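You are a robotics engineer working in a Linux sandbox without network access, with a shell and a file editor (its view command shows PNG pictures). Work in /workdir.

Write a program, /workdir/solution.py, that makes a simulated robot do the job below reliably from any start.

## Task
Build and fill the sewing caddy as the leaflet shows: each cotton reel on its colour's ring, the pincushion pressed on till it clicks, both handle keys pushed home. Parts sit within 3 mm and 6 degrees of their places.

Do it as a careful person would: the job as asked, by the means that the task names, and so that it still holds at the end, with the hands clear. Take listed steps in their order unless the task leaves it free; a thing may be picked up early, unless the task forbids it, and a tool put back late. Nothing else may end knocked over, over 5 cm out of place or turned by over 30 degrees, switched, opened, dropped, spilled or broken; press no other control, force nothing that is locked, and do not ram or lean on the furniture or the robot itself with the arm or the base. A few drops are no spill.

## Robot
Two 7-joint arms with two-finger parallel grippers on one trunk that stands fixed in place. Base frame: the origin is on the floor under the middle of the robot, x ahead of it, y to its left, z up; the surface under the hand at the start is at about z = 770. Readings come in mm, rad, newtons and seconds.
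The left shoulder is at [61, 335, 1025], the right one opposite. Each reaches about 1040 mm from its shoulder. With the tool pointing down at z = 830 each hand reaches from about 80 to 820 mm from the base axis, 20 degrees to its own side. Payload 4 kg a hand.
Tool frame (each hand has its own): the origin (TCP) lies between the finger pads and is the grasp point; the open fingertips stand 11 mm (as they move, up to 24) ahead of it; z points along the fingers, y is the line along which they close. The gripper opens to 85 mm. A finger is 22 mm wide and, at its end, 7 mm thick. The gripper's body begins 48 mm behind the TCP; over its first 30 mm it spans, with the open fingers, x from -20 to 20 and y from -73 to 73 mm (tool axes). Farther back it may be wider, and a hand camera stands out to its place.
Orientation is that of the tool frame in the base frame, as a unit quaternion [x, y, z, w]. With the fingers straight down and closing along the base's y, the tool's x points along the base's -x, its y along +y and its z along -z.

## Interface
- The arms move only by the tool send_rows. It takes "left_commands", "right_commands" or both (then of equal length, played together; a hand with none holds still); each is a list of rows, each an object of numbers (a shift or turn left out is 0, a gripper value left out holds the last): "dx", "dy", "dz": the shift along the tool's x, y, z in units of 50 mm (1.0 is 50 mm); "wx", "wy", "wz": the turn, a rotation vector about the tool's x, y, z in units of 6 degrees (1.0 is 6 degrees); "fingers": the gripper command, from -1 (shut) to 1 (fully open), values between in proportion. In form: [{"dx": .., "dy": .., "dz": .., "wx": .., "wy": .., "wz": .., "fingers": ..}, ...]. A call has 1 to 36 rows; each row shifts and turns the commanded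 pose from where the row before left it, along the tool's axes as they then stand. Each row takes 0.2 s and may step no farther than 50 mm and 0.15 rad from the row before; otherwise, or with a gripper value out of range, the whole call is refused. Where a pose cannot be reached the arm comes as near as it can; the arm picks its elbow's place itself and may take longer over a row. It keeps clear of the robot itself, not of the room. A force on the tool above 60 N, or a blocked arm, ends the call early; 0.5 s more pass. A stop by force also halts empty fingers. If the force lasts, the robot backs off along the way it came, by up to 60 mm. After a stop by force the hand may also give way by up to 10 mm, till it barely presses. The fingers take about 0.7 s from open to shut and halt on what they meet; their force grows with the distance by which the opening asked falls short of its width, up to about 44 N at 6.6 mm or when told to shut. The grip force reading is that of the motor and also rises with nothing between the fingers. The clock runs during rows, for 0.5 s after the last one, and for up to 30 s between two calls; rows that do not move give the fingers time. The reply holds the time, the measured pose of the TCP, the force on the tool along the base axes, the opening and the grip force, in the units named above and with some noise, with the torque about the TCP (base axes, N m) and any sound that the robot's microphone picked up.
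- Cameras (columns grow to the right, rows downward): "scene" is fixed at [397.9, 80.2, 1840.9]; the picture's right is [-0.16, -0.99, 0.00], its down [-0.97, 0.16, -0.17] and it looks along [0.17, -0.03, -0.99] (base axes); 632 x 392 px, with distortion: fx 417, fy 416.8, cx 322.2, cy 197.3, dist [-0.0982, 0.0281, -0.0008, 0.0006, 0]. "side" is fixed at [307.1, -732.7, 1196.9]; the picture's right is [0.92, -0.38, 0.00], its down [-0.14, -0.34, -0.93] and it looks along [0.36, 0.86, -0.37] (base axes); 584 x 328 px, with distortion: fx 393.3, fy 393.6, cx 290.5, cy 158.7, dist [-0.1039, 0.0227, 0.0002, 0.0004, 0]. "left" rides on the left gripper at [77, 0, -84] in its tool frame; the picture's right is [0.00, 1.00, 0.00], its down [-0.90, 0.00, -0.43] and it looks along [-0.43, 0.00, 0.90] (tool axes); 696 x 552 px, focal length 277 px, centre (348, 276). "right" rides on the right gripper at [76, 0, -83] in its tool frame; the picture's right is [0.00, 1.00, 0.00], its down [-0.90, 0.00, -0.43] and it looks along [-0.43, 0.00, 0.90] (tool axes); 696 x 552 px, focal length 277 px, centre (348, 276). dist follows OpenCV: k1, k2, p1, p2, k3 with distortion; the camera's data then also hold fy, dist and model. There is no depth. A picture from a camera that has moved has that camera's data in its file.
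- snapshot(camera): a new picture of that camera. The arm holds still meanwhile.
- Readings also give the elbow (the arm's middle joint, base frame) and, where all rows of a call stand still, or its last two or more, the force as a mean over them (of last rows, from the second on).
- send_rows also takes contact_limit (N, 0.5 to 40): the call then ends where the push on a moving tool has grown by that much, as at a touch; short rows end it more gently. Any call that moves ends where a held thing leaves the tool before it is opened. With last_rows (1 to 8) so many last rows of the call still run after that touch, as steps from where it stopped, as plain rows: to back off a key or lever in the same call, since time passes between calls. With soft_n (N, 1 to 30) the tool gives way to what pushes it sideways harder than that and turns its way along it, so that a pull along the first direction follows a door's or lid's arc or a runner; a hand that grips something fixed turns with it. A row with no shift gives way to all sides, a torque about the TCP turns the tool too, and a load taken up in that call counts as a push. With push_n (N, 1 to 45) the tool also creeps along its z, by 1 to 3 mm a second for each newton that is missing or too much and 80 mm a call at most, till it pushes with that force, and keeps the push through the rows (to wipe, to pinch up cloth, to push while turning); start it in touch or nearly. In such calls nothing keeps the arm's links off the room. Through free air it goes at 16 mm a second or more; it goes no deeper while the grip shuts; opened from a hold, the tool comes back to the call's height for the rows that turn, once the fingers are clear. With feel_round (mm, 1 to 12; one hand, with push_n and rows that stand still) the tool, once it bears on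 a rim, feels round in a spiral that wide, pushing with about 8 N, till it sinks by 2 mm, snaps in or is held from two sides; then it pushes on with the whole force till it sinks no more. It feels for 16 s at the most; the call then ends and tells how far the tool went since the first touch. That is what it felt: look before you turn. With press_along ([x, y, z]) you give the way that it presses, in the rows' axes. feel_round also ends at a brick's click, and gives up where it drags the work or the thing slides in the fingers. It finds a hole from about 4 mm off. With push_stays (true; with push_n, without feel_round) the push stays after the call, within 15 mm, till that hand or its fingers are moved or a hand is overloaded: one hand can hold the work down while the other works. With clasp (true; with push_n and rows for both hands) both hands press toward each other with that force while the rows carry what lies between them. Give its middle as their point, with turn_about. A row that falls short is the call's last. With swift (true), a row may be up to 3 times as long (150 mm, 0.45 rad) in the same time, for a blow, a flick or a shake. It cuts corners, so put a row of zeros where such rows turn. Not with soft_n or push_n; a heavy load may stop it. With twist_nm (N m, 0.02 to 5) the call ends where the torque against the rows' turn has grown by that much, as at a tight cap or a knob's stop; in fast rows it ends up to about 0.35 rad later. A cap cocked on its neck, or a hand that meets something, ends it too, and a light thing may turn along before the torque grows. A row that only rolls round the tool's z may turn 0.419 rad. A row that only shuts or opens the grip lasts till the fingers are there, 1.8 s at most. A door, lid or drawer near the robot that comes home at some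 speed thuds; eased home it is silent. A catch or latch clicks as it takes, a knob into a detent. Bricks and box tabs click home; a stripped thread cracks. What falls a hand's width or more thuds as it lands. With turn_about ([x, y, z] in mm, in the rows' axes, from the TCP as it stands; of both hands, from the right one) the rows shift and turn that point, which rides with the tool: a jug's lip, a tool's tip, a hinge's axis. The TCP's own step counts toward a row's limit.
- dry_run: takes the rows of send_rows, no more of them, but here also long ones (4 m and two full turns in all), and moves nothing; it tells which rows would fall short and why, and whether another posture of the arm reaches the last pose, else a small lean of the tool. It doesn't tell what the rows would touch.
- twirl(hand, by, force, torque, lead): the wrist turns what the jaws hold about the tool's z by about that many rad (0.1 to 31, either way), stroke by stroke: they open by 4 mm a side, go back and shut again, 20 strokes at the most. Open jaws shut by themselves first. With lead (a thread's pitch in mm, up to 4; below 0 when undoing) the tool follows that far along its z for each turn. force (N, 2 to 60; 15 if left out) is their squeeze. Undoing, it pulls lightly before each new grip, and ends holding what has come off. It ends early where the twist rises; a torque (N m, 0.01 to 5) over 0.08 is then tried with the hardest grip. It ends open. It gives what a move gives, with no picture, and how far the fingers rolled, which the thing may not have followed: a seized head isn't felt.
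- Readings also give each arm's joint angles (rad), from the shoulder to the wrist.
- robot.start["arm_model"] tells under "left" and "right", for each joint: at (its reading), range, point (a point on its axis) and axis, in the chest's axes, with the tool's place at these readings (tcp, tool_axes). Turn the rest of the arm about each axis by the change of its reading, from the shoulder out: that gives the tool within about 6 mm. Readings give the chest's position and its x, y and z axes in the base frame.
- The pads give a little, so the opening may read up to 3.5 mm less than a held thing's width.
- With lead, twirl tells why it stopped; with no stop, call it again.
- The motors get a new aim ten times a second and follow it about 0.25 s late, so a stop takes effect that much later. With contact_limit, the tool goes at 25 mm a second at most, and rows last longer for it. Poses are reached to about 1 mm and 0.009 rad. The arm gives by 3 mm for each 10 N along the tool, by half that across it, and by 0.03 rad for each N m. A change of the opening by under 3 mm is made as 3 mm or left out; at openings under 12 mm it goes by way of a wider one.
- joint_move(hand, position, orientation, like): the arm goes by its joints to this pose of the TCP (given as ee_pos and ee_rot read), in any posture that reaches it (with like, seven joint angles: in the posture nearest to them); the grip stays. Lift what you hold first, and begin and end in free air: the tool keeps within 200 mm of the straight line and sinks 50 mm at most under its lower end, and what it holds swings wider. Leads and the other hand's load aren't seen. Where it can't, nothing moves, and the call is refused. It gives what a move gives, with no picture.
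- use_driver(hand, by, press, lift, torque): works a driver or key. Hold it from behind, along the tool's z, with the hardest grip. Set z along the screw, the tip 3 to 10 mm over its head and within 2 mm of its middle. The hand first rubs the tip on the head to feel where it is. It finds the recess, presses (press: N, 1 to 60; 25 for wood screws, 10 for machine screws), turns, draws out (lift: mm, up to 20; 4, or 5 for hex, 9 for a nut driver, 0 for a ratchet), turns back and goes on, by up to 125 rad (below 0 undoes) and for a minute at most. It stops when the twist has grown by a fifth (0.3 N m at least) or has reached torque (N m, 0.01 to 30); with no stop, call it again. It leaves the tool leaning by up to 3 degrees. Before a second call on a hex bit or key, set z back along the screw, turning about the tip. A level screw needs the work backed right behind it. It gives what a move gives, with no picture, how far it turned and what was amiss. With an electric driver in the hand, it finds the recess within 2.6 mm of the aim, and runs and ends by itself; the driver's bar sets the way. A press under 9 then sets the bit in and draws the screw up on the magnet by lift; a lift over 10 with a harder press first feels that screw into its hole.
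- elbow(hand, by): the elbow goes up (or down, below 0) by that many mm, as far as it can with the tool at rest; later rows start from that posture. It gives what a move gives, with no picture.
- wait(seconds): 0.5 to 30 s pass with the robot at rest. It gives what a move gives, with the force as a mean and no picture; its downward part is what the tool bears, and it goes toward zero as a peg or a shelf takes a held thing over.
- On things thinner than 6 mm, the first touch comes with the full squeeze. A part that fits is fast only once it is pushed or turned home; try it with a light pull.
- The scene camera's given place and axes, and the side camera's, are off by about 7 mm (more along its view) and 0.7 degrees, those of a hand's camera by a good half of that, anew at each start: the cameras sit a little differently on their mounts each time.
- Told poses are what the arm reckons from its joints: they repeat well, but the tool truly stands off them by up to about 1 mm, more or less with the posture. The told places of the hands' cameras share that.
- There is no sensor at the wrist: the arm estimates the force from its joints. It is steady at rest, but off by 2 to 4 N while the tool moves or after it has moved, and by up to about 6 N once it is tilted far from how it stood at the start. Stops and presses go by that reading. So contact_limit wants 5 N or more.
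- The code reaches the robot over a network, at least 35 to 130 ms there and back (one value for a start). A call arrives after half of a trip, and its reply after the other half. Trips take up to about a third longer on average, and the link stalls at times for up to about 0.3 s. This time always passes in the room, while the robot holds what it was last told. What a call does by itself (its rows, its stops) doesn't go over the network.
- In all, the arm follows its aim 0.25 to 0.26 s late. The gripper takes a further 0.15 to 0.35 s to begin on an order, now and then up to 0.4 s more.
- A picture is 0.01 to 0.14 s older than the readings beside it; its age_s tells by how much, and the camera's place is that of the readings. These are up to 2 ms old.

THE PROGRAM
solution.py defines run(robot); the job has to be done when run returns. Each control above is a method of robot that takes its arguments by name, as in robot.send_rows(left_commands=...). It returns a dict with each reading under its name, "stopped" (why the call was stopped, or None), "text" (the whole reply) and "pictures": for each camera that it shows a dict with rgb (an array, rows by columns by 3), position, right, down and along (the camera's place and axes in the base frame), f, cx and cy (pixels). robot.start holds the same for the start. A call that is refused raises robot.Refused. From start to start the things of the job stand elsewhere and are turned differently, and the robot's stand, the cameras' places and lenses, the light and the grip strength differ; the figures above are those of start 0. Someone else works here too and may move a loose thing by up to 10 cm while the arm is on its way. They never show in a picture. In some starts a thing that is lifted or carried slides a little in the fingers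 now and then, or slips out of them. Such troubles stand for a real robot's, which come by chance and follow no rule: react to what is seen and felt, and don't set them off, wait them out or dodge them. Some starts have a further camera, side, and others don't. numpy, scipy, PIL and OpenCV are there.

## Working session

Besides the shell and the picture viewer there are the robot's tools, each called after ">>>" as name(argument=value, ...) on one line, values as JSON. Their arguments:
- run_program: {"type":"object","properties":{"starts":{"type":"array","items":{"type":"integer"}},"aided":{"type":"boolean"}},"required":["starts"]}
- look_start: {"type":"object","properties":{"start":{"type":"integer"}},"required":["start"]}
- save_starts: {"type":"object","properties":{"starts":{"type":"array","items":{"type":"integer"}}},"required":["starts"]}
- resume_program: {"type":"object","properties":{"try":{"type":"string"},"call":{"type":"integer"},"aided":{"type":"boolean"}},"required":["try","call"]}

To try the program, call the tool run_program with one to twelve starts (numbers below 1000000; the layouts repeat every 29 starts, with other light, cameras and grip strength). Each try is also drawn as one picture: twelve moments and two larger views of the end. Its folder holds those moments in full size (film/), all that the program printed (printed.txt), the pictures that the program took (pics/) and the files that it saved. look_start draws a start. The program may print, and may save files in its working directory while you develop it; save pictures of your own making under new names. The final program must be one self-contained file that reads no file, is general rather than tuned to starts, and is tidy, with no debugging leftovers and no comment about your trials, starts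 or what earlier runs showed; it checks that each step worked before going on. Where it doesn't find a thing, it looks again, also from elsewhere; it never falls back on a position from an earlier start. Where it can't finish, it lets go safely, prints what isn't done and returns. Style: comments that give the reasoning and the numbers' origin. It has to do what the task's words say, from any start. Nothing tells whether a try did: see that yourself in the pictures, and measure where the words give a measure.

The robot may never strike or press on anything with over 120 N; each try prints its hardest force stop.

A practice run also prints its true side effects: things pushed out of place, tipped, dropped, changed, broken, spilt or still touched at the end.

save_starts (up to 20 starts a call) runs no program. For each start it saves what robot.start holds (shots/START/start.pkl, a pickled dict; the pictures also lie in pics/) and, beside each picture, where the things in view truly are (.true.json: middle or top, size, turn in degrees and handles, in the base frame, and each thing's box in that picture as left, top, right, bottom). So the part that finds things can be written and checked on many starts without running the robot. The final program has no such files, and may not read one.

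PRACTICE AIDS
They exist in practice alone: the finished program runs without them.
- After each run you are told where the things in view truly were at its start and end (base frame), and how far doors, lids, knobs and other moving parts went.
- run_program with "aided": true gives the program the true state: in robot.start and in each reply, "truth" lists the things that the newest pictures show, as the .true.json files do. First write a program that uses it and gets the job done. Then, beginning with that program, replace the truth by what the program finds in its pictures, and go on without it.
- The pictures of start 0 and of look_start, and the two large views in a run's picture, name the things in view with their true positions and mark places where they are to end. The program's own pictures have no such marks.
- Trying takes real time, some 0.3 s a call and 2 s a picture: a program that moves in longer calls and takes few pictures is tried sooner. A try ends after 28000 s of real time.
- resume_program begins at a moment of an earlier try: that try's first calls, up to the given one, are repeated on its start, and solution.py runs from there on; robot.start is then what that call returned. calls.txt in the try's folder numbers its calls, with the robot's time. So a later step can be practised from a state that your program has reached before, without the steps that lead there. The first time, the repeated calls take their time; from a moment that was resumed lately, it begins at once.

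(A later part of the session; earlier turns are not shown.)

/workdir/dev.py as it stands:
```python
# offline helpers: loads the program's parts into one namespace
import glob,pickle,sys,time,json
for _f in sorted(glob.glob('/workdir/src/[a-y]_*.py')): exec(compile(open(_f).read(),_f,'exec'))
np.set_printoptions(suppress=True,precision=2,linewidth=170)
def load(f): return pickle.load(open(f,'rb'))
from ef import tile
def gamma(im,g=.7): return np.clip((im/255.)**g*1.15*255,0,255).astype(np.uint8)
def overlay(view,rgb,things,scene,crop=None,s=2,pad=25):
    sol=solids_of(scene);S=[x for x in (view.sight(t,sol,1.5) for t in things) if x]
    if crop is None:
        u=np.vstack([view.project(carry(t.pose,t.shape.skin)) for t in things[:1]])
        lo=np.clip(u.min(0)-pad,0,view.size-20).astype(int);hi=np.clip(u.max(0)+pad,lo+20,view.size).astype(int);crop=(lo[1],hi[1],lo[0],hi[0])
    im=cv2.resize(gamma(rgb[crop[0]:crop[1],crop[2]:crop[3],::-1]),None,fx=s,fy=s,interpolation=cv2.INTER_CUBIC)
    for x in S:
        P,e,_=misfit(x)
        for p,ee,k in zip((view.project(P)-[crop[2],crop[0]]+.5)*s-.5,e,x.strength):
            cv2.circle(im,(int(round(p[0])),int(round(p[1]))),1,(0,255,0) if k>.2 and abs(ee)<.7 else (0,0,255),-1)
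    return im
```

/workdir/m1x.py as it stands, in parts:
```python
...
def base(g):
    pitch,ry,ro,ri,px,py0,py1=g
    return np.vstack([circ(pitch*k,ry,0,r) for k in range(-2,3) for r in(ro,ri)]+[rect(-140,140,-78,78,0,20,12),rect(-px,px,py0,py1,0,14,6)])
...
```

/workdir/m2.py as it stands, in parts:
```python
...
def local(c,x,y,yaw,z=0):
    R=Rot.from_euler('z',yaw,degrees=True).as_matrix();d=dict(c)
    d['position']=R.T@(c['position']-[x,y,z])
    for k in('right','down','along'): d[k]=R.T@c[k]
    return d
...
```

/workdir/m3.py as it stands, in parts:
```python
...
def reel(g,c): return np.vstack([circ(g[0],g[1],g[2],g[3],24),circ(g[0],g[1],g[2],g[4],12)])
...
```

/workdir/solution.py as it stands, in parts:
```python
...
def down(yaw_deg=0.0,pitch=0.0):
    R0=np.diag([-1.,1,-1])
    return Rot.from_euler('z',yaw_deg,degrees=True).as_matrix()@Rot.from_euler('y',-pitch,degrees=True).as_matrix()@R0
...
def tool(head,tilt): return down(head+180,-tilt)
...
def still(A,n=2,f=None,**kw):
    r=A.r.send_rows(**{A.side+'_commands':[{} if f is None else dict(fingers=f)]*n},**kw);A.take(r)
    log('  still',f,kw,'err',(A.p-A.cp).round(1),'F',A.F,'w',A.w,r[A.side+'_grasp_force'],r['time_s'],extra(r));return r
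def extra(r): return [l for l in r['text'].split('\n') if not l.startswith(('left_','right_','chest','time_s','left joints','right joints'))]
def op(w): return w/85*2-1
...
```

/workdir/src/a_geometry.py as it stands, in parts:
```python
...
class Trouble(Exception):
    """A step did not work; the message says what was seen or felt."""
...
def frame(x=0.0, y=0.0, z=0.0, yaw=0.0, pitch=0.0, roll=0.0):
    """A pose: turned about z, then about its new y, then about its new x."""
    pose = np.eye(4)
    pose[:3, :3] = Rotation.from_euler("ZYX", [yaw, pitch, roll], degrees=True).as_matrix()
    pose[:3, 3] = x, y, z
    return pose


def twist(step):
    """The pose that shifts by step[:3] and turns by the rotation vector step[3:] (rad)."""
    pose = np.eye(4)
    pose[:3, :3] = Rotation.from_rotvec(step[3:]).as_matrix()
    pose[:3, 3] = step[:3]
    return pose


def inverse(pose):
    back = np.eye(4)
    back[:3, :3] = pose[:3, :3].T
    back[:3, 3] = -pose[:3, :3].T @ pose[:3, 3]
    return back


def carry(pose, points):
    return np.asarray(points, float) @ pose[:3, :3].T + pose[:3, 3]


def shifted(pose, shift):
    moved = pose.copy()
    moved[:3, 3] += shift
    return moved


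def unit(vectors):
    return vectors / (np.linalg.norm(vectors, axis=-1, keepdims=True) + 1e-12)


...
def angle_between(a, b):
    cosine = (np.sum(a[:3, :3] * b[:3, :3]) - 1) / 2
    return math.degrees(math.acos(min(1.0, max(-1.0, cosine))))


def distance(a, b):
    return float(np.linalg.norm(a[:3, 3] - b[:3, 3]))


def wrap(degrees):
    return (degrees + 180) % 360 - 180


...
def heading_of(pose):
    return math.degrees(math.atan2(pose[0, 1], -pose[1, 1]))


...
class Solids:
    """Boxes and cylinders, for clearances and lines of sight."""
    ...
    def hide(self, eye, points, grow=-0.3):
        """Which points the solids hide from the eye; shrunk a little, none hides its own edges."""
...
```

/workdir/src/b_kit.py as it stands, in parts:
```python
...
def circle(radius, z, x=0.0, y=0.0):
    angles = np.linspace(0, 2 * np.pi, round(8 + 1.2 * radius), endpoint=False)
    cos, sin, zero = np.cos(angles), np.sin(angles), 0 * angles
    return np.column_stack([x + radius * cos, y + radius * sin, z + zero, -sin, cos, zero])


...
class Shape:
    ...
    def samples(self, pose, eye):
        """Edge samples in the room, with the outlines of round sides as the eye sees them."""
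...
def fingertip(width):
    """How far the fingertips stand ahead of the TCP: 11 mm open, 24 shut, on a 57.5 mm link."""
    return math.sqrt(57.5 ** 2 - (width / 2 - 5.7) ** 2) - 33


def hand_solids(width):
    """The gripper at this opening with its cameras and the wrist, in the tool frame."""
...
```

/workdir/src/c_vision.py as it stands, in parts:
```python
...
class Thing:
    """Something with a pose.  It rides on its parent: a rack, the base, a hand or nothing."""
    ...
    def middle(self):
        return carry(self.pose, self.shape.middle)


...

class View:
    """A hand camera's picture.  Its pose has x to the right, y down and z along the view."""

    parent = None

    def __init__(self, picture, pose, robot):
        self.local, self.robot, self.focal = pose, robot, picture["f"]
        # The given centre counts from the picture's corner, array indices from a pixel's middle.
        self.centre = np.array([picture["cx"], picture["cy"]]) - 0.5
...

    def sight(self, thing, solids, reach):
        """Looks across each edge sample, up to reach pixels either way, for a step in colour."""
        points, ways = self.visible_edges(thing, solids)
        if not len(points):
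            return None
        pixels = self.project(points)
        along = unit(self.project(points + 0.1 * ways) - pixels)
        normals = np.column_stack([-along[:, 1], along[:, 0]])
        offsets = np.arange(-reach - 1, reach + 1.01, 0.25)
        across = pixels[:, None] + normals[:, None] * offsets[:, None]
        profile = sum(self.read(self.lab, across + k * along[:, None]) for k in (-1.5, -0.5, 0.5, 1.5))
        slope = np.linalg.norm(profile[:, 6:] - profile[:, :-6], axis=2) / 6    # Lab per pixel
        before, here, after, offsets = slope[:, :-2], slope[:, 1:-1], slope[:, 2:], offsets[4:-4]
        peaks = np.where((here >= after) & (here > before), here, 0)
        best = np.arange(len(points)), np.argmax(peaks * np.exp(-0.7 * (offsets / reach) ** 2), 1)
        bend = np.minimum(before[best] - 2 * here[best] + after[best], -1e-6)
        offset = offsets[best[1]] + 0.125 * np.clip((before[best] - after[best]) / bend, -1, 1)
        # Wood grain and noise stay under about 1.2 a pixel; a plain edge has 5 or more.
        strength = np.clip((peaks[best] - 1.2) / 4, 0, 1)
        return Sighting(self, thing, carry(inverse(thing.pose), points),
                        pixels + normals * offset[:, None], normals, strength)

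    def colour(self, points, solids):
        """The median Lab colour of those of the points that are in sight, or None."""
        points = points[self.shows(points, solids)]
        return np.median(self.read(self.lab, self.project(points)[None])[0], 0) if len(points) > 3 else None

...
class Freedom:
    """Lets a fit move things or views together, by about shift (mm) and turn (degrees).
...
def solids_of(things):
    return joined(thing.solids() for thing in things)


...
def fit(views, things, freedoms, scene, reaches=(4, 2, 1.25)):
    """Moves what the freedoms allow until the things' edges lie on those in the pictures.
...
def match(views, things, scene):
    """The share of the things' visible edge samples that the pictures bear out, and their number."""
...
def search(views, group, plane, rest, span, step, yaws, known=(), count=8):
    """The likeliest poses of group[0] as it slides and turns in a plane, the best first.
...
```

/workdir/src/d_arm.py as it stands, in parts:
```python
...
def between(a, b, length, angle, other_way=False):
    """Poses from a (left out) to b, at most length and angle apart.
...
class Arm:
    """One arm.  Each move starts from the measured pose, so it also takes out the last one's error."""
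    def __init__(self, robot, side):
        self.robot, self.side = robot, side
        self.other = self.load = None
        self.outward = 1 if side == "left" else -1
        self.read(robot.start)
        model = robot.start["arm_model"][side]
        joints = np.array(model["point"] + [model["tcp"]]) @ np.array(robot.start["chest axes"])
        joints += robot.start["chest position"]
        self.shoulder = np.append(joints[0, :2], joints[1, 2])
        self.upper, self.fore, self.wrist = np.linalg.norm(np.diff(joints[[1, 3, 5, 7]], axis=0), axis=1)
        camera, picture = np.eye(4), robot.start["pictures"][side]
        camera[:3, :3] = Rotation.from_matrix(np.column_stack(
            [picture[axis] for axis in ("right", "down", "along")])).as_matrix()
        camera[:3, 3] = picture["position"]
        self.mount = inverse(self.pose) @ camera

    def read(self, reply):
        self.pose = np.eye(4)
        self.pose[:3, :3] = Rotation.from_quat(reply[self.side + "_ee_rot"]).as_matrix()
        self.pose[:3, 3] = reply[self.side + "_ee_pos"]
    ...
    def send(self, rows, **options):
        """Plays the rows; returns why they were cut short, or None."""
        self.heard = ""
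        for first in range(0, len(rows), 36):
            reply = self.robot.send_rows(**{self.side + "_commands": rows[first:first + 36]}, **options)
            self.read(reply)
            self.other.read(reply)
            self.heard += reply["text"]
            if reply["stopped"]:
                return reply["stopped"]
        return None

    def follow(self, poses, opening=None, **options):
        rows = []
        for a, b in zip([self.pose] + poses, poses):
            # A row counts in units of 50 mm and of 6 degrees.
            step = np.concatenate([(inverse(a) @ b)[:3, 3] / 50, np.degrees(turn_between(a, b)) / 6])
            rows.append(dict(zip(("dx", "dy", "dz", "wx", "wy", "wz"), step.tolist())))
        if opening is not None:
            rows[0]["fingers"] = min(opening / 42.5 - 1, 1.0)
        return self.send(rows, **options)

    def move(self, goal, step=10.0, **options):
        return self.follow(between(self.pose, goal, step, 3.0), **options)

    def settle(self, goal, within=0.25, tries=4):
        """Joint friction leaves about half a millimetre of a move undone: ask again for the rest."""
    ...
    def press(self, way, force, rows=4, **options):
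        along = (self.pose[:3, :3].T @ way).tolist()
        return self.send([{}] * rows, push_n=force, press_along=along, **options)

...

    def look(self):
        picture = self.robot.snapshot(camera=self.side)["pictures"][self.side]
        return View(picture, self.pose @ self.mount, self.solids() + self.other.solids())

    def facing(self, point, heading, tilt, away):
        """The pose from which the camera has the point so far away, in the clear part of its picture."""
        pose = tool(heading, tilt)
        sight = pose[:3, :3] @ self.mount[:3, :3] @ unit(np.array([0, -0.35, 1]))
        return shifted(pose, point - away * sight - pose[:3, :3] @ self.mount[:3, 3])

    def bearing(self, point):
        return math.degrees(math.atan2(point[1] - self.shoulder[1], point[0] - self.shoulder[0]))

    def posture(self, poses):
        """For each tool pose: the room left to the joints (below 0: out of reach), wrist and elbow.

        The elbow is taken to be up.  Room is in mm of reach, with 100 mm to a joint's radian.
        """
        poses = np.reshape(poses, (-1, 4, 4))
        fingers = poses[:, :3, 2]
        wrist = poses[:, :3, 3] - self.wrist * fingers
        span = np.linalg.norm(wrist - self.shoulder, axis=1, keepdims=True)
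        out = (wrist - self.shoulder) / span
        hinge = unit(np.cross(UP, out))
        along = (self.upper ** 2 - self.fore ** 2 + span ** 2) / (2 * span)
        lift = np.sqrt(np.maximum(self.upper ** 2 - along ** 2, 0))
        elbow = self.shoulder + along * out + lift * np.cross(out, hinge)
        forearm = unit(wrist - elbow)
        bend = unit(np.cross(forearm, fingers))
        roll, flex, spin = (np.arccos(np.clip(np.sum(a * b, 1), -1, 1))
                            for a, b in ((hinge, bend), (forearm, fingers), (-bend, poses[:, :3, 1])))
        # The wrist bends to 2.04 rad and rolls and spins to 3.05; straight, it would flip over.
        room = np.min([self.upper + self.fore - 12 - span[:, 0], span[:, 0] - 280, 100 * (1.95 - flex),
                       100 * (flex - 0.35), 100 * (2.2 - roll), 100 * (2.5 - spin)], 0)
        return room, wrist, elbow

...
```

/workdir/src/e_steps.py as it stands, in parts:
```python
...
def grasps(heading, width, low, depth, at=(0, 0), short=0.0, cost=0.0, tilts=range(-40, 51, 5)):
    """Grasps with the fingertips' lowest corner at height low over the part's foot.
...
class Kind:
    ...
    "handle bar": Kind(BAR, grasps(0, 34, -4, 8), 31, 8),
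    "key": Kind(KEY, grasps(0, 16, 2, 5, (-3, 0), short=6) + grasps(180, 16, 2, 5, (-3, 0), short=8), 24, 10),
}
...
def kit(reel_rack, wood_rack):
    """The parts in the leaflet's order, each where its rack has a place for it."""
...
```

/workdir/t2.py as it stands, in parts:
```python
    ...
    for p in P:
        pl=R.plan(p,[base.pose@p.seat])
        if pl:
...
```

```bash
cd /workdir && python - <<'EOF'
s=open('src/c_vision.py').read()
old=s[s.index("class View:"):s.index("    def sight(self, thing, solids, reach):")]
new='''class Camera:
    """A hand camera at a tool pose.  Its own pose has x to the right, y down and z along the view."""

    parent = None

    def __init__(self, arm, tool_pose, robot):
        self.arm, self.tool, self.robot = arm, tool_pose, robot
        self.local = tool_pose @ arm.mount
        self.focal, self.centre, self.size = arm.lens

    @property
    def pose(self):
        return self.local

    @property
    def eye(self):
        return self.local[:3, 3]

    def project(self, points):
        seen = (points - self.eye) @ self.local[:3, :3]
        return seen[..., :2] / np.maximum(seen[..., 2:], 1) * self.focal + self.centre

    def shows(self, points, solids):
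        pixels = self.project(points)
        shown = np.all((pixels > 5) & (pixels < self.size - 6), 1)
        shown[shown] = ~solids.hide(self.eye, points[shown])
        # The robot's outline is a strong edge of its own: keep 1 mm off it.
        shown[shown] = ~self.robot.hide(self.eye, points[shown], grow=1.0)
        return shown

    def visible_edges(self, thing, solids):
        points, ways = thing.shape.samples(thing.pose, self.eye)
        # An edge that points at the camera has no direction in the picture.
        shown = self.shows(points, solids) & (np.abs(np.sum(unit(points - self.eye) * ways, 1)) < 0.97)
        return points[shown], ways[shown]


class View(Camera):
    """The picture that a hand's camera takes now."""

    def __init__(self, arm):
        super().__init__(arm, arm.pose, arm.solids() + arm.other.solids())
        rgb = arm.robot.snapshot(camera=arm.side)["pictures"][arm.side]["rgb"]
        self.rgb = rgb  #dev
        rgb = np.minimum(rgb / np.percentile(rgb, 99.8), 1).astype(np.float32)
        self.lab = cv2.GaussianBlur(cv2.cvtColor(rgb, cv2.COLOR_RGB2Lab), (0, 0), 0.6)
        keep_view(self)  #dev

    def read(self, image, points):
        pixels = points.astype(np.float32)
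        return cv2.remap(image, pixels[..., 0], pixels[..., 1], cv2.INTER_LINEAR)

'''
s=s.replace(old,new).replace("""    def read(self, image, points):
        pixels = points.astype(np.float32)""","""    @staticmethod
    def read(image, pixels):
        pixels = pixels.astype(np.float32)""")
open('src/c_vision.py','w').write(s)
s=open('src/d_arm.py').read()
s=s.replace('''    def look(self):
        picture = self.robot.snapshot(camera=self.side)["pictures"][self.side]
        return View(picture, self.pose @ self.mount, self.solids() + self.other.solids())

''','')
s=s.replace('''        self.mount = inverse(self.pose) @ camera
''','''        self.mount = inverse(self.pose) @ camera
        # The given centre counts from the picture's corner, array indices from a pixel's middle.
        self.lens = (picture["f"], np.array([picture["cx"], picture["cy"]]) - 0.5,
                     np.array(picture["rgb"].shape[1::-1]))
''')
s=s.replace('''            self.heard += reply["text"]
''','''            self.heard += reply["text"]
            log_send(self, rows[first:first + 36], options, reply)  #dev
''')
s=s.replace("100 * (flex - 0.35)","200 * (flex - 0.25)")
s=s.replace('''        for a, b in zip([self.pose] + poses, poses):
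''','''        self.goal = poses[-1]  #dev
        for a, b in zip([self.pose] + poses, poses):
''')
open('src/d_arm.py','w').write(s)

s=open('src/e_steps.py').read()
s=s.replace('''    "key": Kind(KEY, grasps(0, 16, 2, 5, (-3, 0), short=6) + grasps(180, 16, 2, 5, (-3, 0), short=8), 24, 10),''',
'''    "key": Kind(KEY, grasps(0, 16, 2.5, 4, (-2, 0), short=12) + grasps(180, 16, 2.5, 4, (-2, 0), short=15), 24, 10),''')
open('src/e_steps.py','w').write(s)
EOF
cat > src/f_room.py <<'EOF'
# ---------------------------------------------------------------- moving among the things

TABLE = 770.0    # the table's height as the task gives it; the pictures refine it


@dataclass
class Plan:
    arm: Arm
    grasp: Grasp
    pick: np.ndarray    # the part's pose where it is, and where it is to go, as the grasp takes them
    put: np.ndarray
    cost: float


def way_in(part, home):
    """The direction in which a part goes home: a key along its shank, all else straight down."""
    return home[:3, 0] if part.shape is KEY else -home[:3, 2]


def detours(arm, start, goal):
    """Ways from start to goal, as their corners: straight, then over the top, then roundabout."""
    yield [start, goal]
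    top = max(start[2, 3], goal[2, 3])

    def corner(pose, height, draw, aside=0.0):
        inward = unit((arm.shoulder - pose[:3, 3]) * [1, 1, 0])
        return shifted(pose, (top + height - pose[2, 3]) * UP + draw * inward + aside * np.cross(UP, inward))

    # Far out the arm can't rise much, so the way may also be drawn in toward the shoulder.
    for height in (0, 25, 50, 80, 110, 150, 200):
        for draws in ((0, 0), (60, 0), (0, 60), (60, 60), (160, 160)):
            yield [start, corner(start, height, draws[0]), corner(goal, height, draws[1]), goal]
    chance = np.random.default_rng(0)
    for _ in range(120):
        yield [start, *[corner(pose, *chance.uniform((-20, -10, -120), (160, 200, 120))) for pose in (start, goal)], goal]


class Room:
    """What stands where, and the ways between."""

    def __init__(self, robot):
        self.arms = Arm(robot, "left"), Arm(robot, "right")
        self.arms[0].other, self.arms[1].other = self.arms[::-1]
        self.things = []
        self.table = TABLE
        self.fixed = Solids()
        self.skins = {}

    def obstacles(self, *without):
        return self.fixed + solids_of(t for t in self.things if t not in without and t.parent not in self.arms)

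    def hand_skin(self, opening):
        opening = min(round(opening), 85)
        if opening not in self.skins:
            self.skins[opening] = hand_solids(opening).skin(5.0)
        return self.skins[opening]

    @staticmethod
    def apart(arm, pose, skin, other):
        """How far this arm, at that pose, stays from the other arm's solids."""
        _, wrist, elbow = arm.posture(pose)
        links = np.vstack([np.linspace(wrist[0], elbow[0], 8), np.linspace(elbow[0], arm.shoulder, 8)])
        return min(other.gap(carry(pose, skin[::3]), 60), other.gap(links, 110) - 50)

    def route(self, arm, start, goal, skin, obstacles, other):
        """A way that keeps 12 mm from the things and 25 from the other arm, as its legs, or None.

        Less will do near an end that has less room itself.
        """
        ends = [obstacles.gap(carry(pose, skin)) for pose in (start, goal)]
        room = min(0, arm.room([start, goal]).min()) - 4
        near = min(25, *[self.apart(arm, pose, skin, other) - 5 for pose in (start, goal)])

        def clear(pose):
            need = min(12, *[min(gap, 3) + 0.3 * np.linalg.norm((pose - end)[:2, 3])
                             for gap, end in zip(ends, (start, goal))])
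            return obstacles.gap(carry(pose, skin), 13) > need - 0.7

        for corners, other_way in itertools.product(detours(arm, start, goal), (False, True)):
            legs = list(zip(corners, corners[1:], [other_way] if len(corners) == 2 else [False, other_way, False]))
            poses = sum((between(a, b, 12, 5, turn) for a, b, turn in legs), [])
            if other_way and abs(wrap(heading_of(goal) - heading_of(start))) < 60 or arm.room(poses).min() < room:
                continue
            if all(map(clear, poses[::4] + poses)) \
                    and all(self.apart(arm, pose, skin, other) > near for pose in poses[::3]):
                return legs
        return None

    def travel(self, arm, goal, opening=None, may_clear=True):
        """Takes the hand to the goal; the other arm steps back if it is in the way."""
        skin = self.hand_skin(max(arm.width, opening or 0))
        if opening:
            skin = np.vstack([skin, self.hand_skin(min(arm.width, opening))[::2]])
        if arm.load:
            skin = np.vstack([skin, carry(arm.load.local, arm.load.shape.skin)])
        legs = self.route(arm, arm.pose, goal, skin, self.obstacles(), Solids())
        if legs and not all(self.apart(arm, pose, skin, arm.other.solids()) > 25
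                            for a, b, turn in legs for pose in between(a, b, 30, 12, turn)):
            if may_clear:
                self.rest(arm.other)
            legs = self.route(arm, arm.pose, goal, skin, self.obstacles(), arm.other.solids())
        if legs is None:
            raise Trouble(f"no clear way for the {arm.side} hand")
        poses = []
        for a, b, other_way in legs:
            if distance(a, b) > 1 or angle_between(a, b) > 0.2:
                # A row that stands still keeps the arm from cutting the corner.
                poses += between(a, b, 30 if arm.load else 45, 8, other_way) + [b]
        stopped = arm.follow(poses or [goal], opening)
        if stopped or distance(arm.pose, goal) > 6:
            raise Trouble(f"the {arm.side} hand didn't get there: {stopped or 'it fell short'}")

    def rest(self, arm):
        """Draws the arm back to its own side, above everything on the table."""
        goal = tool(0, 15, (arm.shoulder[0] + 370, arm.shoulder[1] + 60 * arm.outward, self.table + 270))
        if distance(arm.pose, goal) > 20:
            self.travel(arm, goal, may_clear=False)

    def free(self, arm, pose, margin=15):
        """Whether the empty hand can be at this pose."""
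        return arm.room(pose)[0] > 0 and self.obstacles().gap(carry(pose, self.hand_skin(85))) > margin

    def stance(self, arm, poses, grasp, opening, obstacles, rise):
        """The best of the part's poses for this grasp, as (cost, pose), or None."""
        tools = np.array(poses) @ grasp.pose
        rooms = [arm.room(frame(z=z) @ tools) for z in (0, rise, rise + 60)]
        room = np.minimum(rooms[0], rooms[1])
        # The arm is most at ease well within its reach, its hand heading away from its shoulder.
        askew = np.array([wrap(heading_of(pose) - arm.bearing(pose[:3, 3])) for pose in tools])
        costs = np.maximum(45 - np.minimum(room, rooms[2]), 0) / 9 + (askew / 70) ** 2
        best, skin = None, self.hand_skin(opening)
        for k in np.argsort(costs):
            if best and costs[k] >= best[0]:
                break
            if room[k] < 0:
                continue
            gap = obstacles.gap(carry(tools[k], skin), 4)
            if gap > 1.2:
                gap = min(gap, *[obstacles.gap(carry(shifted(tools[k], z * UP), skin), 4) for z in (15, 35)])
            if gap > 1.2 and not (best and best[0] < costs[k] + 4 - gap):
                best = costs[k] + 4 - gap, poses[k]
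        return best

    def plan(self, part, goals, rise, seated=True):
        """The easiest way for one hand to take the part to one of the goal poses, or None.

        The part has to come down on the goal from rise above it.
        """
        obstacles, best = self.obstacles(part), None
        picks = [part.pose @ turn for turn in part.shape.alike]
        puts = [goal @ turn for goal in goals for turn in part.shape.alike]
        for grasp, arm in itertools.product(sorted(part.kind.grasps, key=lambda grasp: grasp.cost), self.arms):
            if best and grasp.cost >= best.cost:
                break
            short = grasp.short if seated else 0
            pick = self.stance(arm, picks, grasp, grasp.width + 10, obstacles, 35)
            put = pick and self.stance(arm, [shifted(pose, -short * way_in(part, pose)) for pose in puts],
                                       grasp, grasp.width + 6, obstacles, rise - short)
            if not put or (best and best.cost <= grasp.cost + pick[0] + put[0]):
                continue
            home = shifted(put[1], short * way_in(part, put[1]))
            skin = np.vstack([self.hand_skin(grasp.width), carry(inverse(grasp.pose), part.shape.skin)])
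            if self.route(arm, shifted(pick[1] @ grasp.pose, 35 * UP), shifted(put[1] @ grasp.pose, (rise - short) * UP),
                          skin, obstacles, Solids()):
                best = Plan(arm, grasp, pick[1], home, grasp.cost + pick[0] + put[0])
        return best


EOF
cat > src/g_look.py <<'EOF'
# ---------------------------------------------------------------- finding the kit

def levelled(pose):
    return frame(*pose[:3, 3], yaw=math.degrees(math.atan2(pose[1, 0], pose[0, 0])))


class Bench(Room):
    """Keeps track of the kit with the hand cameras."""

    def __init__(self, robot):
        super().__init__(robot)
        self.base = Thing("base", BASE, frame(z=TABLE + 36))
        self.racks = Thing("reel rack", REEL_RACK, frame(z=TABLE + 24)), Thing("wood rack", WOOD_RACK, frame(z=TABLE + 26))
        self.parts = kit(*self.racks)

    def riders(self, thing):
        return [part for part in self.parts if part.parent is thing]

    def glance(self, arm, point, askew, tilt, away):
        """A view of the point with the hand heading askew of its bearing, or None if it can't be had."""
        for back in (0, 12, 25):
            pose = arm.facing(point, arm.bearing(point) + askew, tilt + back, away + 2 * back)
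            if self.free(arm, pose):
                self.travel(arm, pose)
                return View(arm)
        return None

    def locate(self, thing, views, centre, span, yaws, play=8.0):
        """Searches the views for a thing that stands level; puts it where it fits best."""
        group = [thing] + [part for part in self.riders(thing) if part.shape is not UPRIGHT]
        known = [other for other in self.things if other not in [thing] + self.riders(thing)]
        plane, best = frame(*centre, thing.pose[2, 3]), (0.0, thing.pose)
        for pose in search(views, group, plane, frame(), span, 3, yaws, known, count=6):
            thing.put(pose, thing.parent)
            fit(views, group, [Freedom([thing], (8, 8, play), (0.1, 0.1, 5))], known + group)
            score, count = match(views, group, known + group)
            best = max(best, (score * min(1, count / 120), thing.pose), key=lambda found: found[0])
        thing.put(best[1], thing.parent)
        log("locate", thing.name, best[0], show(thing.pose))  #dev
        return best[0] > 0.5

    def hunt(self, thing, views, sides, yaws=range(0, 360, 3), play=8.0):
        """Finds a thing anywhere on the table, with further views if those at hand don't show it."""
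        further = ((arm, np.array([x, y * arm.outward, self.table])) for x, y in ((660, 330), (560, 60), (760, 150), (520, 460))
                   for arm in sides)
        views = list(views)
        while True:
            for view in filter(None, views):
                ahead = view.pose[:3, :3] @ [0, -0.45, 1]
                centre = view.eye + ahead * (self.table - view.eye[2]) / ahead[2]
                if self.locate(thing, [view], centre[:2], (240, 360), yaws, play):
                    return
            arm, point = next(further, (None, None))
            if arm is None:
                raise Trouble(f"the {thing.name} is nowhere to be seen")
            views = [self.glance(arm, point, 0, 30, 430)]

    def calibrate(self, arm):
        """Works out how the camera really sits on the hand, from views all round the base."""
        for attempt in range(3):
            views = [self.glance(arm, self.base.pose[:3, 3], *vantage) for vantage in (
                (55, 12, 300), (25, 42, 270), (0, 5, 370), (-25, 42, 270), (-60, 12, 300), (0, 20, 285))]
            views = [view for view in views if view]
            mount = Freedom(views, 6, 0.7)
            freedoms = [mount, Freedom([self.base], (10, 10, 6), (0.1, 0.1, 3))]
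            fit(views, [self.base], freedoms + [Freedom([view], 0.25, 0.05) for view in views],
                [self.base], (14, 8, 4, 2, 1.25))
            scores = [match([view], [self.base], [self.base])[0] for view in views]
            log("calibrate", arm.side, mount.moved * [1, 1, 1, 57.3, 57.3, 57.3], np.round(scores, 2), show(self.base.pose))  #dev
            if len(views) > 3 and min(scores) > 0.6:
                arm.mount = arm.mount @ twist(mount.moved)
                return
            self.hunt(self.base, views[::-1], [arm])
        raise Trouble(f"the {arm.side} camera's views of the base don't agree")

    def leaflet(self, views):
        """The leaflet as an obstacle: a wide pale sheet that leans back from the far side."""
        xs, ys = np.arange(620, 1000, 5.0), np.arange(-450, 450, 5.0)
        grid = np.stack(np.meshgrid(xs, ys, self.table, indexing="ij"), -1).reshape(-1, 3)
        pale = np.zeros(len(grid), bool)
        for view in views:
            lab = view.read(view.lab, view.project(grid).reshape(len(xs), -1, 2)).reshape(-1, 3)
            pale |= (lab[:, 0] > 60) & (np.hypot(lab[:, 1], lab[:, 2]) < 16) & view.shows(grid, solids_of(self.things))
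        rows = np.flatnonzero(pale.reshape(len(xs), -1).sum(1) > 30)
        edge = xs[rows[0]] - 10 if len(rows) else xs[-1] - 50
        log("leaflet", edge)  #dev
        return box(0, 80, -450, 450, 0, 330).at(frame(edge, 0, self.table, pitch=24))

    def sort_reels(self, views):
        """Gives each reel the seat on the ring that is nearest to its thread in colour."""
        reels = [part for part in self.parts if part.shape is REEL]
        seats, solids = [reel.seat for reel in reels], solids_of(self.things)

        def tint(pose, points):
            found = [view.colour(carry(pose, points), solids) for view in views]
            found = [lab for lab in found if lab is not None]
            if not found:
                raise Trouble("a colour can't be seen")
            # Shade changes how strong a colour is, but not its hue; white has none.
            _, a, b = np.median(found, 0)
            return np.array([a, b]) / max(math.hypot(a, b), 25)

        rings = np.array([tint(self.base.pose @ seat, circle(16.4, 0)[:, :3]) for seat in seats])
        threads = np.array([tint(reel.pose, np.vstack([circle(14.4, z)[:, :3] for z in (15, 28)])) for reel in reels])
        for i, j in zip(*linear_sum_assignment(np.linalg.norm(threads[:, None] - rings, axis=2))):
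            reels[i].seat = seats[j]
        log("colours", rings.round(2).tolist(), threads.round(2).tolist(), [r.seat[0, 3] for r in reels])  #dev

    def survey(self):
        # Until all is found, the hands keep above the tallest part: a racked upright, 157 mm.
        self.fixed = box(200, 1500, -1200, 1200, 0, self.table + 160)
        for arm in self.arms:
            # With the last joint at 0 the camera is on the far side, and the wrist can turn both ways.
            turn = frame(yaw=-math.degrees(arm.joints[6]))
            unwound = turn @ arm.pose
            unwound[:3, 3] = arm.pose[:3, 3]
            arm.follow(between(arm.pose, unwound, 45, 8))
        views = []
        for arm in self.arms[::-1]:
            self.travel(arm, tool(0, 30, (arm.shoulder[0] + 380, 230 * arm.outward, self.table + 310)))
            views.insert(0, View(arm))
        self.hunt(self.base, views, self.arms)
        for arm in self.arms:
            self.calibrate(arm)
        self.base.local = levelled(self.base.pose)
        self.table = self.base.pose[2, 3] - 36
        self.things.append(self.base)
        for view in views:
            view.local = view.tool @ view.arm.mount
        for rack, order in zip(self.racks, (-1, 1)):
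            self.hunt(rack, views[::order], self.arms[::order], play=1.0)
            self.things += [rack] + [part for part in self.riders(rack) if part.shape is not UPRIGHT]
        # An upright stands either in its socket or loose on the table.
        uprights = [part for part in self.parts if part.shape is UPRIGHT]
        views.append(self.glance(self.arms[0], carry(self.racks[1].pose, [-60, 40, 40]), 0, 40, 380))
        views = [view for view in views if view]
        racked = [match(views[::2], [part], self.things + [part])[0] for part in uprights]
        log("racked", racked)  #dev
        self.things += [part for part, score in zip(uprights, racked) if score > 0.5]
        for part in uprights:
            if part not in self.things:
                part.put(frame(z=self.table), None)
                self.hunt(part, views[::-1], self.arms, range(0, 180, 10), 0.5)
                self.things.append(part)
        self.sort_reels(views)
        self.fixed = box(200, 1500, -1200, 1200, 0, self.table) + self.leaflet(views)

    def measure(self, part, views):
        """Updates where a part stands, and the rack or base that it stands on."""
        stand = part.parent
        if stand:
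            stand.local = levelled(stand.local)
            fit(views, [stand] + self.riders(stand), [Freedom([stand], (3, 3, 0.5), (0.1, 0.1, 1.5))], self.things)
        # A socket holds its part; on a flat top it may have been nudged.
        socketed = stand and part.local[2, 3] < -5
        fit(views, [part], [Freedom([part], (0.3, 0.3, 0.1) if socketed else (3, 3, 0.1),
                                    (0.1, 0.1, 0 if part.shape.alike is ROUND else 0.3 if socketed else 3))], self.things)
        score = match(views, [part], self.things)
        log("measure", part.name, np.round(score, 2), show(part.local), stand and (np.round(match(views, [stand], self.things), 2), show(stand.pose)))  #dev
        keep_state(self, views, part)  #dev
        return score[0]


EOF
cat > src/h_job.py <<'EOF'
# ---------------------------------------------------------------- putting it together

HOVER = 9.0    # how far over its hole or post a part is lined up


class Job(Bench):

    def fetch(self, part, goals, rise, seated=True):
        """Picks the part up with a grasp that also serves at one of the goals."""
        for _ in range(4):
            plan = self.plan(part, goals, rise, seated)
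            if plan is None:
                raise Trouble(f"no grasp of the {part.name} serves at both ends")
            arm, grasp, before = plan.arm, plan.grasp, part.pose
            grip, opening = plan.pick @ grasp.pose, grasp.width + 10
            tilt = math.degrees(math.asin(grip[2, 0]))
            log("plan", part.name, arm.side, "tilt", round(tilt), "w", grasp.width, "cost", round(plan.cost, 1), "head", round(heading_of(grip)), round(heading_of(plan.put @ grasp.pose)))  #dev
            looks = [arm.facing(part.middle(), heading_of(grip), tilt + more, away)
                     for more in (0, 15) for away in (200, 240, 280, 330)]
            look = next((pose for pose in looks if self.free(arm, pose)), None)
            if look is None:
                raise Trouble(f"no place from which to look at the {part.name}")
            self.travel(arm, look, opening)
            self.measure(part, [View(arm)])
            if distance(before, part.pose) < 6 and angle_between(before, part.pose) < 6:
                break
        grip = part.pose @ inverse(before) @ grip
        lowest = carry(grip, self.hand_skin(opening))[:, 2].min()
        top = carry(part.pose, part.shape.skin)[:, 2].max()
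        self.travel(arm, shifted(grip, (top - lowest + 10) * UP))
        if arm.move(shifted(grip, 5 * UP), contact_limit=10) or arm.settle(grip, 0.4):
            raise Trouble(f"the fingers met something on their way to the {part.name}")
        arm.grip(0)
        if abs(arm.width - grasp.width + 0.5) > 2.5:
            raise Trouble(f"the fingers closed to {arm.width:.1f} mm on the {part.name}")
        # The pads centre the part and square it to themselves; only their own plane is left open.
        offset = (inverse(arm.pose) @ grip)[:3, 3] * [1, 0, 1]
        part.local, part.parent, arm.load = shifted(inverse(grasp.pose), offset), arm, part
        stopped = arm.move(shifted(arm.pose, 35 * UP), step=6)
        if stopped:
            raise Trouble(f"the {part.name} didn't come up: {stopped}")
        return plan

    def post_watcher(self, arm, part):
        """Brings the other hand to where its camera best sees the held part across the pads."""
        watcher, solids, holder = arm.other, solids_of(self.things), arm.solids()
        foot, across = part.pose[:3, 3], unit(np.cross(arm.pose[:3, 1], UP))
        poses = np.array([watcher.pose] + [watcher.facing(foot, heading, tilt, away) for heading in range(0, 360, 15)
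                                           for tilt in (45, 60, -40, -55) for away in (215, 260, 320)])
        obstacles, skin, rated = self.obstacles(), self.hand_skin(watcher.width), []
        for k in np.flatnonzero(watcher.room(poses) > 10):
            pose = poses[k]
            if obstacles.gap(carry(pose, skin[::3])) < 22 or self.apart(watcher, pose, skin, holder) < 45:
                continue
            camera = Camera(watcher, pose, holder + hand_solids(watcher.width).at(pose))
            points, ways = camera.visible_edges(part, solids)
            # How many pixels each edge moves for a millimetre across, and for one upward.
            rays = points - camera.eye
            slopes = unit(np.cross(rays, ways)) * camera.focal / np.linalg.norm(rays, axis=1, keepdims=True)
            worth = np.log(1 + np.sum((slopes @ across) ** 2)) + 0.3 * np.log(1 + np.sum(slopes[:, 2] ** 2))
            worth += 1.5 * abs(unit(foot - camera.eye) @ arm.pose[:3, 1])
            rated.append((worth + (0.6 if k == 0 else -angle_between(pose, watcher.pose) / 300), k))
        for _, k in sorted(rated, reverse=True)[:6]:
            try:
                if k:
                    self.travel(watcher, poses[k], may_clear=False)
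                return True
            except Trouble:
                continue
        return False

    def line_up(self, arm, part, watched):
        """Measures how the part lies in the fingers and where the base is, in the same pictures."""
        views = [View(arm)] + ([View(arm.other)] if watched else [])
        pads = inverse(part.local) @ frame(z=fingertip(arm.width) - 12)
        self.base.local = levelled(self.base.local)
        # The holding hand's camera sets the frame; the other arm's readings may be off from it.
        freedoms = [Freedom([self.base], (3, 3, 1.5), (0.1, 0.1, 1.5))] + [Freedom([v], 1.5, 0.15) for v in views[1:]]
        fit(views, [self.base], freedoms, self.things)
        held = Freedom([part], (1.5, 0.25, 1.5), (0.2, 1.5, 0.2), pads)
        cover = fit(views, [self.base, part], freedoms + [held], self.things, (3, 2, 1.25))
        log("line_up", part.name, "base", show(self.base.pose), [np.round(match([v], [self.base], self.things), 2) for v in views], "held", held.moved * [1, 1, 1, 57.3, 57.3, 57.3], [np.round(match([v], [part], self.things), 2) for v in views], "sd", np.sqrt(np.diag(cover))[[0, 1, 2, -6, -5, -4]], "watcher", freedoms[-1].moved * [1, 1, 1, 57.3, 57.3, 57.3])  #dev
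        keep_state(self, views, part)  #dev

    def let_go(self, arm, part, parent):
        part.put(part.pose, parent)
        arm.load = None
        arm.grip(arm.width + 7)
        lowest = carry(arm.pose, self.hand_skin(arm.width))[:, 2].min()
        top = carry(part.pose, part.shape.skin)[:, 2].max()
        arm.move(shifted(arm.pose, (top - lowest + 14) * UP), step=8)

    def insert(self, part, plan):
        """Lowers the held part into its hole or onto its post, and pushes it home."""
        arm, travel, short = plan.arm, part.kind.travel, plan.grasp.short
        seat = inverse(self.base.pose) @ plan.put

        def over(height):
            return shifted(self.base.pose @ seat @ inverse(part.local), height * UP)

        def height():
            return (part.pose - self.base.pose @ seat)[2, 3]

        self.travel(arm, over(travel + HOVER))
        for attempt in range(4):
            self.line_up(arm, part, self.post_watcher(arm, part))
            arm.move(over(travel + 5), contact_limit=8)
            arm.settle(over(travel + 2))
            # Slowly through the mouth, so that a miss ends gently.
            mouth = over(travel - 3)
            stopped = arm.follow(between(arm.pose, mouth, 1.2, 3), contact_limit=6)
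            log("MOUTH", part.name, attempt, "stop" if stopped else "in", (inverse(self.base.pose @ seat) @ part.pose)[:3, 3] - travel * UP, arm.force)  #dev
            stopped = stopped or arm.move(over(short - 1), step=4, contact_limit=7)
            if height() < travel - 3:
                break
            if part.shape is CUSHION:
                break
            arm.move(over(travel + HOVER))
        else:
            arm.settle(over(travel + 2))
            arm.press(-UP, 10, feel_round=3)
        log("DEPTH", part.name, height(), arm.force)  #dev
        if not short:
            for force in ((10, 15, 20, 25, 30, 35) if part.shape is CUSHION else (part.kind.push,)):
                arm.press(-UP, force)
                log("PRESSED", part.name, force, height(), arm.force)  #dev
            arm.press(-UP, 1.5, rows=2)
        self.let_go(arm, part, self.base)
        part.local = seat
        views = [View(arm.other)]
        self.check(part, views)

    def check(self, part, views):
        seat = part.local
        slack = [Freedom([view], 2, 0.15) for view in views]
        fit(views, [self.base], slack, self.things)
        fit(views, [self.base, part], slack + [Freedom([part], (0.7, 0.7, 3), (1, 1, 0.3))], self.things)
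        log("CHECK", part.name, np.round(match(views, [part], self.things), 2), (inverse(seat) @ part.local)[:3, 3], angle_between(seat, part.local))  #dev
        keep_state(self, views, part)  #dev
        part.local = seat

    def slide_key(self, key, plan):
        arm, travel = plan.arm, key.kind.travel
        seat = inverse(self.base.pose) @ plan.put

        def before(back, height):
            return self.base.pose @ seat @ frame(-back, 0, height) @ inverse(key.local)

        self.travel(arm, before(travel + 4, 8))
        self.line_up(arm, key, self.post_watcher(arm, key))
        arm.move(before(travel + 3, 4), contact_limit=8)
        arm.settle(before(travel + 3, 1.5))
        arm.move(before(travel + 3, -2), step=0.8, contact_limit=5)
        rest = (inverse(self.base.pose @ seat) @ key.pose)[2, 3]
        log("KEY touch", rest, arm.force)  #dev
        arm.settle(before(travel + 1, rest + 0.3))
        for back in range(20, int(plan.grasp.short) - 1, -4):
            stopped = arm.move(before(back, rest + 0.3), step=1.5, contact_limit=6)
            log("KEY", back, stopped, (inverse(self.base.pose @ seat) @ key.pose)[:3, 3], arm.force)  #dev
        self.let_go(arm, key, self.base)
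        self.check(key, [View(arm.other)])
        # Pinch the head and the tenon together.
        home = self.base.pose @ seat
        for heading in (90, -90):
            for tilt in (0, 10, 20, 30):
                pose = home @ grasps(heading, 40, 7.5, 4, (4, 0), tilts=[tilt])[0].pose
                if arm.room(pose)[0] > 10:
                    break
            else:
                continue
            break
        else:
            return
        out = home[:3, 0]
        # The outer pad stays on the tenon's outer face, 20 mm beyond the middle of a head that is home.
        def pinch(width):
            return shifted(home @ grasps(heading, width, 7.5, 4, (20 - width / 2, 0), tilts=[tilt])[0].pose, 0 * out)
        width = 28 + plan.grasp.short + 4
        self.travel(arm, shifted(pinch(width), 25 * UP + 3 * out), width + 6)
        arm.move(shifted(pinch(width), 5 * UP + 3 * out), contact_limit=8)
        arm.settle(shifted(pinch(width), 3 * out))
        while width > 22:
            arm.follow([pinch(max(width, 28))], width)
            arm.send([{}] * 2)
            log("PINCH", width, arm.width, arm.force)  #dev
            width -= 3.2
        arm.grip(36)
        arm.move(shifted(arm.pose, 30 * UP))
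        key.local = seat
        self.check(key, [View(arm.other)])

    def build(self):
        self.survey()
        for part in self.parts:
            log("=====", part.name)  #dev
            rise = 8 if part.shape is KEY else part.kind.travel + HOVER
            try:
                plan = self.fetch(part, [self.base.pose @ part.seat], rise)
                (self.slide_key if part.shape is KEY else self.insert)(part, plan)
            except Trouble as trouble:
                print(part.name, trouble)
                log("TROUBLE", trouble)  #dev
                if any(arm.load for arm in self.arms):
                    return
        for arm in self.arms:
            self.rest(arm)


def run(robot):
    try:
        Job(robot).build()
    except Trouble as trouble:
        print("Not done:", trouble)
EOF
cat > src/z_dev.py <<'EOF'


import pickle, time, traceback
np.set_printoptions(suppress=True, precision=2, linewidth=250)
_T0 = time.time()
_VIEWS = []
def log(*a):
    with open('log.txt', 'a') as f: print(*[round(x, 2) if isinstance(x, float) else x for x in a], file=f)
def show(T):
    return "(%.2f %.2f %.2f | %.2f %.2f %.2f)" % (*T[:3, 3], *Rotation.from_matrix(T[:3, :3]).as_euler('ZYX', degrees=True))
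def log_send(arm, rows, options, reply):
    goal = getattr(arm, 'goal', None); arm.goal = None
    extra = [l for l in reply['text'].split('\n') if not l.startswith(('left_', 'right_', 'chest', 'time_s', 'left joints', 'right joints'))]
    err = '' if goal is None else 'err %s %.2f' % ((arm.pose - goal)[:3, 3].round(1), angle_between(arm.pose, goal))
    r, w, e = arm.posture(arm.pose)
    log('   .', arm.side[0], len(rows), {k: v for k, v in options.items() if k != 'press_along'} or '', arm.pose[:3, 3].round(1), err, 'F', arm.force, 'w', arm.width, reply[arm.side + '_grasp_force'],
        'room %.0f elb %.0f' % (r[0], np.linalg.norm(e[0] - arm.elbow)), 'q', np.round(arm.joints[3:], 1), 't', reply['time_s'], '%.0f' % (time.time() - _T0), extra or '')
def keep_view(view):
    view.number = len(_VIEWS); _VIEWS.append(1)
    log('   view', view.number, view.arm.side)
    pickle.dump(dict(png=cv2.imencode('.png', view.rgb)[1], tool=view.tool, local=view.local, side=view.arm.side, width=view.arm.width,
                     robot=(view.robot.poses, view.robot.halves, view.robot.rounds)), open('v%03d.pkl' % view.number, 'wb'))
_SHAPES = {id(v): k for k, v in list(globals().items()) if isinstance(v, Shape)}
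def keep_state(job, views, part):
    pickle.dump(dict(views=[(v.number, v.local) for v in views], part=job.things.index(part) if part in job.things else None,
                     things=[(t.name, _SHAPES[id(t.shape)], t.pose, job.things.index(t.parent) if t.parent in job.things else getattr(t.parent, 'side', None)) for t in job.things]),
                open('s%03d.pkl' % views[0].number, 'wb'))
_run = run
def run(robot):
    try: _run(robot)
    except Exception:
        log(traceback.format_exc()); print(traceback.format_exc()[-600:])
    log('END real', time.time() - _T0, 'cpu', time.process_time())
EOF
cat > build.sh <<'EOF'
#!/bin/bash
cd /workdir
if [ "$1" = final ]; then cat src/[a-y]_*.py | grep -v '#dev$' > solution.py; else cat src/[a-z]_*.py > solution.py; fi
python -m pyflakes solution.py 2>/dev/null; python -c "import ast;ast.parse(open('solution.py').read())"; wc -l solution.py
EOF
chmod +x build.sh; ./build.sh
cat >> dev.py <<'EOF'
def log(*a): print(*[round(x,2) if isinstance(x,float) else x for x in a])
def show(T): return "(%.2f %.2f %.2f | %.2f %.2f %.2f)" % (*T[:3, 3], *Rotation.from_matrix(T[:3, :3]).as_euler('ZYX', degrees=True))
def keep_view(v): pass
def keep_state(*a): pass
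class _A:
    lens=(276.8,np.array([347.5,275.5]),np.array([696,552]));mount=np.eye(4)
def getview(D,n):
    d=load(f'{D}/v{n:03d}.pkl');v=View.__new__(View);Camera.__init__(v,_A,d['tool'],Solids(*d['robot']));v.local=d['local'];v.side=d['side'];v.width=d['width'];v.number=n
    v.rgb=cv2.imdecode(d['png'],1);rgb=np.minimum(v.rgb/np.percentile(v.rgb,99.8),1).astype(np.float32);v.lab=cv2.GaussianBlur(cv2.cvtColor(rgb,cv2.COLOR_RGB2Lab),(0,0),.6);return v
def getstate(D,n):
    d=load(f'{D}/s{n:03d}.pkl');V=[]
    for k,l in d['views']: v=getview(D,k);v.local=l;V.append(v)
    T=[Thing(a,globals()[b],c) for a,b,c,_ in d['things']]
    for t,(_,_,c,p) in zip(T,d['things']):
        t.holder=p if isinstance(p,str) else None
        if isinstance(p,int): t.put(c,T[p])
    return V,T,(T[d['part']] if d['part'] is not None else None)
def rundir(n,s=None): return sorted(glob.glob(f'/workdir/runs/{n:03d}_*'))[0]
EOF
sed -i 's/R.plan(p,\[base.pose@p.seat\])/R.plan(p,[base.pose@p.seat],8 if p.shape is KEY else p.kind.travel+9)/' t2.py; python t2.py 0 2 7
```

```text
1361 solution.py
0 div:l10/1 div:l10/1 rib:r5/1 thi:l15/0 pin:l10/1 pin:r10/0 pin:r10/0 pin:r10/0 pin:r10/0 pin:r10/0 ree:r10/0 ree:r10/0 ree:r10/0 ree:r10/0 ree:r10/0 upr:l10/1 upr:l25/7 han:l10/0 key:l-15/16 key:l10/3 2s
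2 div:l30/18w div:l20/5 rib:r15/1 thi:r10/0 pin:r15/1 pin:r30/1 pin:r25/1 pin:r20/0 pin:r15/0 pin:r10/0 ree:r30/3 ree:r25/1 ree:r20/1 ree:r20/0 ree:r15/0 upr:l30/4w upr:l30/3 han:l15/0 key:l20/8 key:NONE 3s
7 div:l10/1 div:l15/9w rib:r25/2 thi:l15/0 pin:l15/1 pin:r10/0 pin:r15/0 pin:r15/0 pin:r20/0 pin:r25/1 ree:r10/0 ree:r15/0 ree:r20/1 ree:l15/0 ree:l30/1 upr:l10/1 upr:NONE han:l10/0 key:NONE key:l20/6 3s
```

>>> run_program(starts=[0])

```text
start 0: the program ran to its end; ended at 11 s after 5 calls; force stops 0; side effects: none; picture: runs/009_start0/film.png
truly, at the start (base frame, mm): sewing caddy base middle [562.0, 27.0, 795.0], turned 170.0 degrees; caddy divider middle [635.0, 439.0, 802.0], turned -93.0 degrees; caddy upright middle [695.0, 504.0, 845.0], turned -114.0 degrees; handle key middle [547.0, 443.0, 803.0], turned -3.0 degrees; caddy divider middle [632.0, 379.0, 802.0], turned -93.0 degrees; caddy upright middle [722.0, 375.0, 851.0], turned -93.0 degrees; handle key middle [544.0, 383.0, 803.0], turned -3.0 degrees; caddy handle bar middle [634.0, 301.0, 812.0], turned -3.0 degrees; spool pin middle [653.0, -148.0, 817.0], turned -79.0 degrees; red cotton reel middle [612.0, -278.0, 820.0], turned -79.0 degrees; spool pin middle [661.0, -189.0, 817.0], turned -79.0 degrees; yellow cotton reel middle [533.0, -183.0, 820.0], turned -79.0 degrees; spool pin middle [669.0, -231.0, 817.0], turned -79.0 degrees; green cotton reel middle [560.0, -325.0, 820.0], turned -79.0 degrees; spool pin middle [677.0, -272.0, 817.0], turned -79.0 degrees; blue cotton reel middle [598.0, -207.0, 820.0], turned -79.0 degrees
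truly, at the end (base frame, mm): sewing caddy base middle [562.0, 27.0, 795.0], turned 170.0 degrees; caddy divider middle [635.0, 439.0, 802.0], turned -93.0 degrees; caddy upright middle [695.0, 504.0, 845.0], turned -114.0 degrees; handle key middle [547.0, 443.0, 803.0], turned -3.0 degrees; caddy divider middle [632.0, 379.0, 802.0], turned -93.0 degrees; caddy upright middle [722.0, 375.0, 851.0], turned -93.0 degrees; handle key middle [544.0, 383.0, 803.0], turned -3.0 degrees; caddy handle bar middle [634.0, 301.0, 812.0], turned -3.0 degrees; spool pin middle [653.0, -148.0, 817.0], turned -79.0 degrees; red cotton reel middle [612.0, -278.0, 820.0], turned -79.0 degrees; spool pin middle [661.0, -189.0, 817.0], turned -79.0 degrees; yellow cotton reel middle [533.0, -183.0, 820.0], turned -79.0 degrees; spool pin middle [669.0, -231.0, 817.0], turned -79.0 degrees; green cotton reel middle [560.0, -325.0, 820.0], turned -79.0 degrees; spool pin middle [677.0, -272.0, 817.0], turned -79.0 degrees; blue cotton reel middle [598.0, -207.0, 820.0], turned -79.0 degrees
Not done: the left hand didn't get there: it fell short
```

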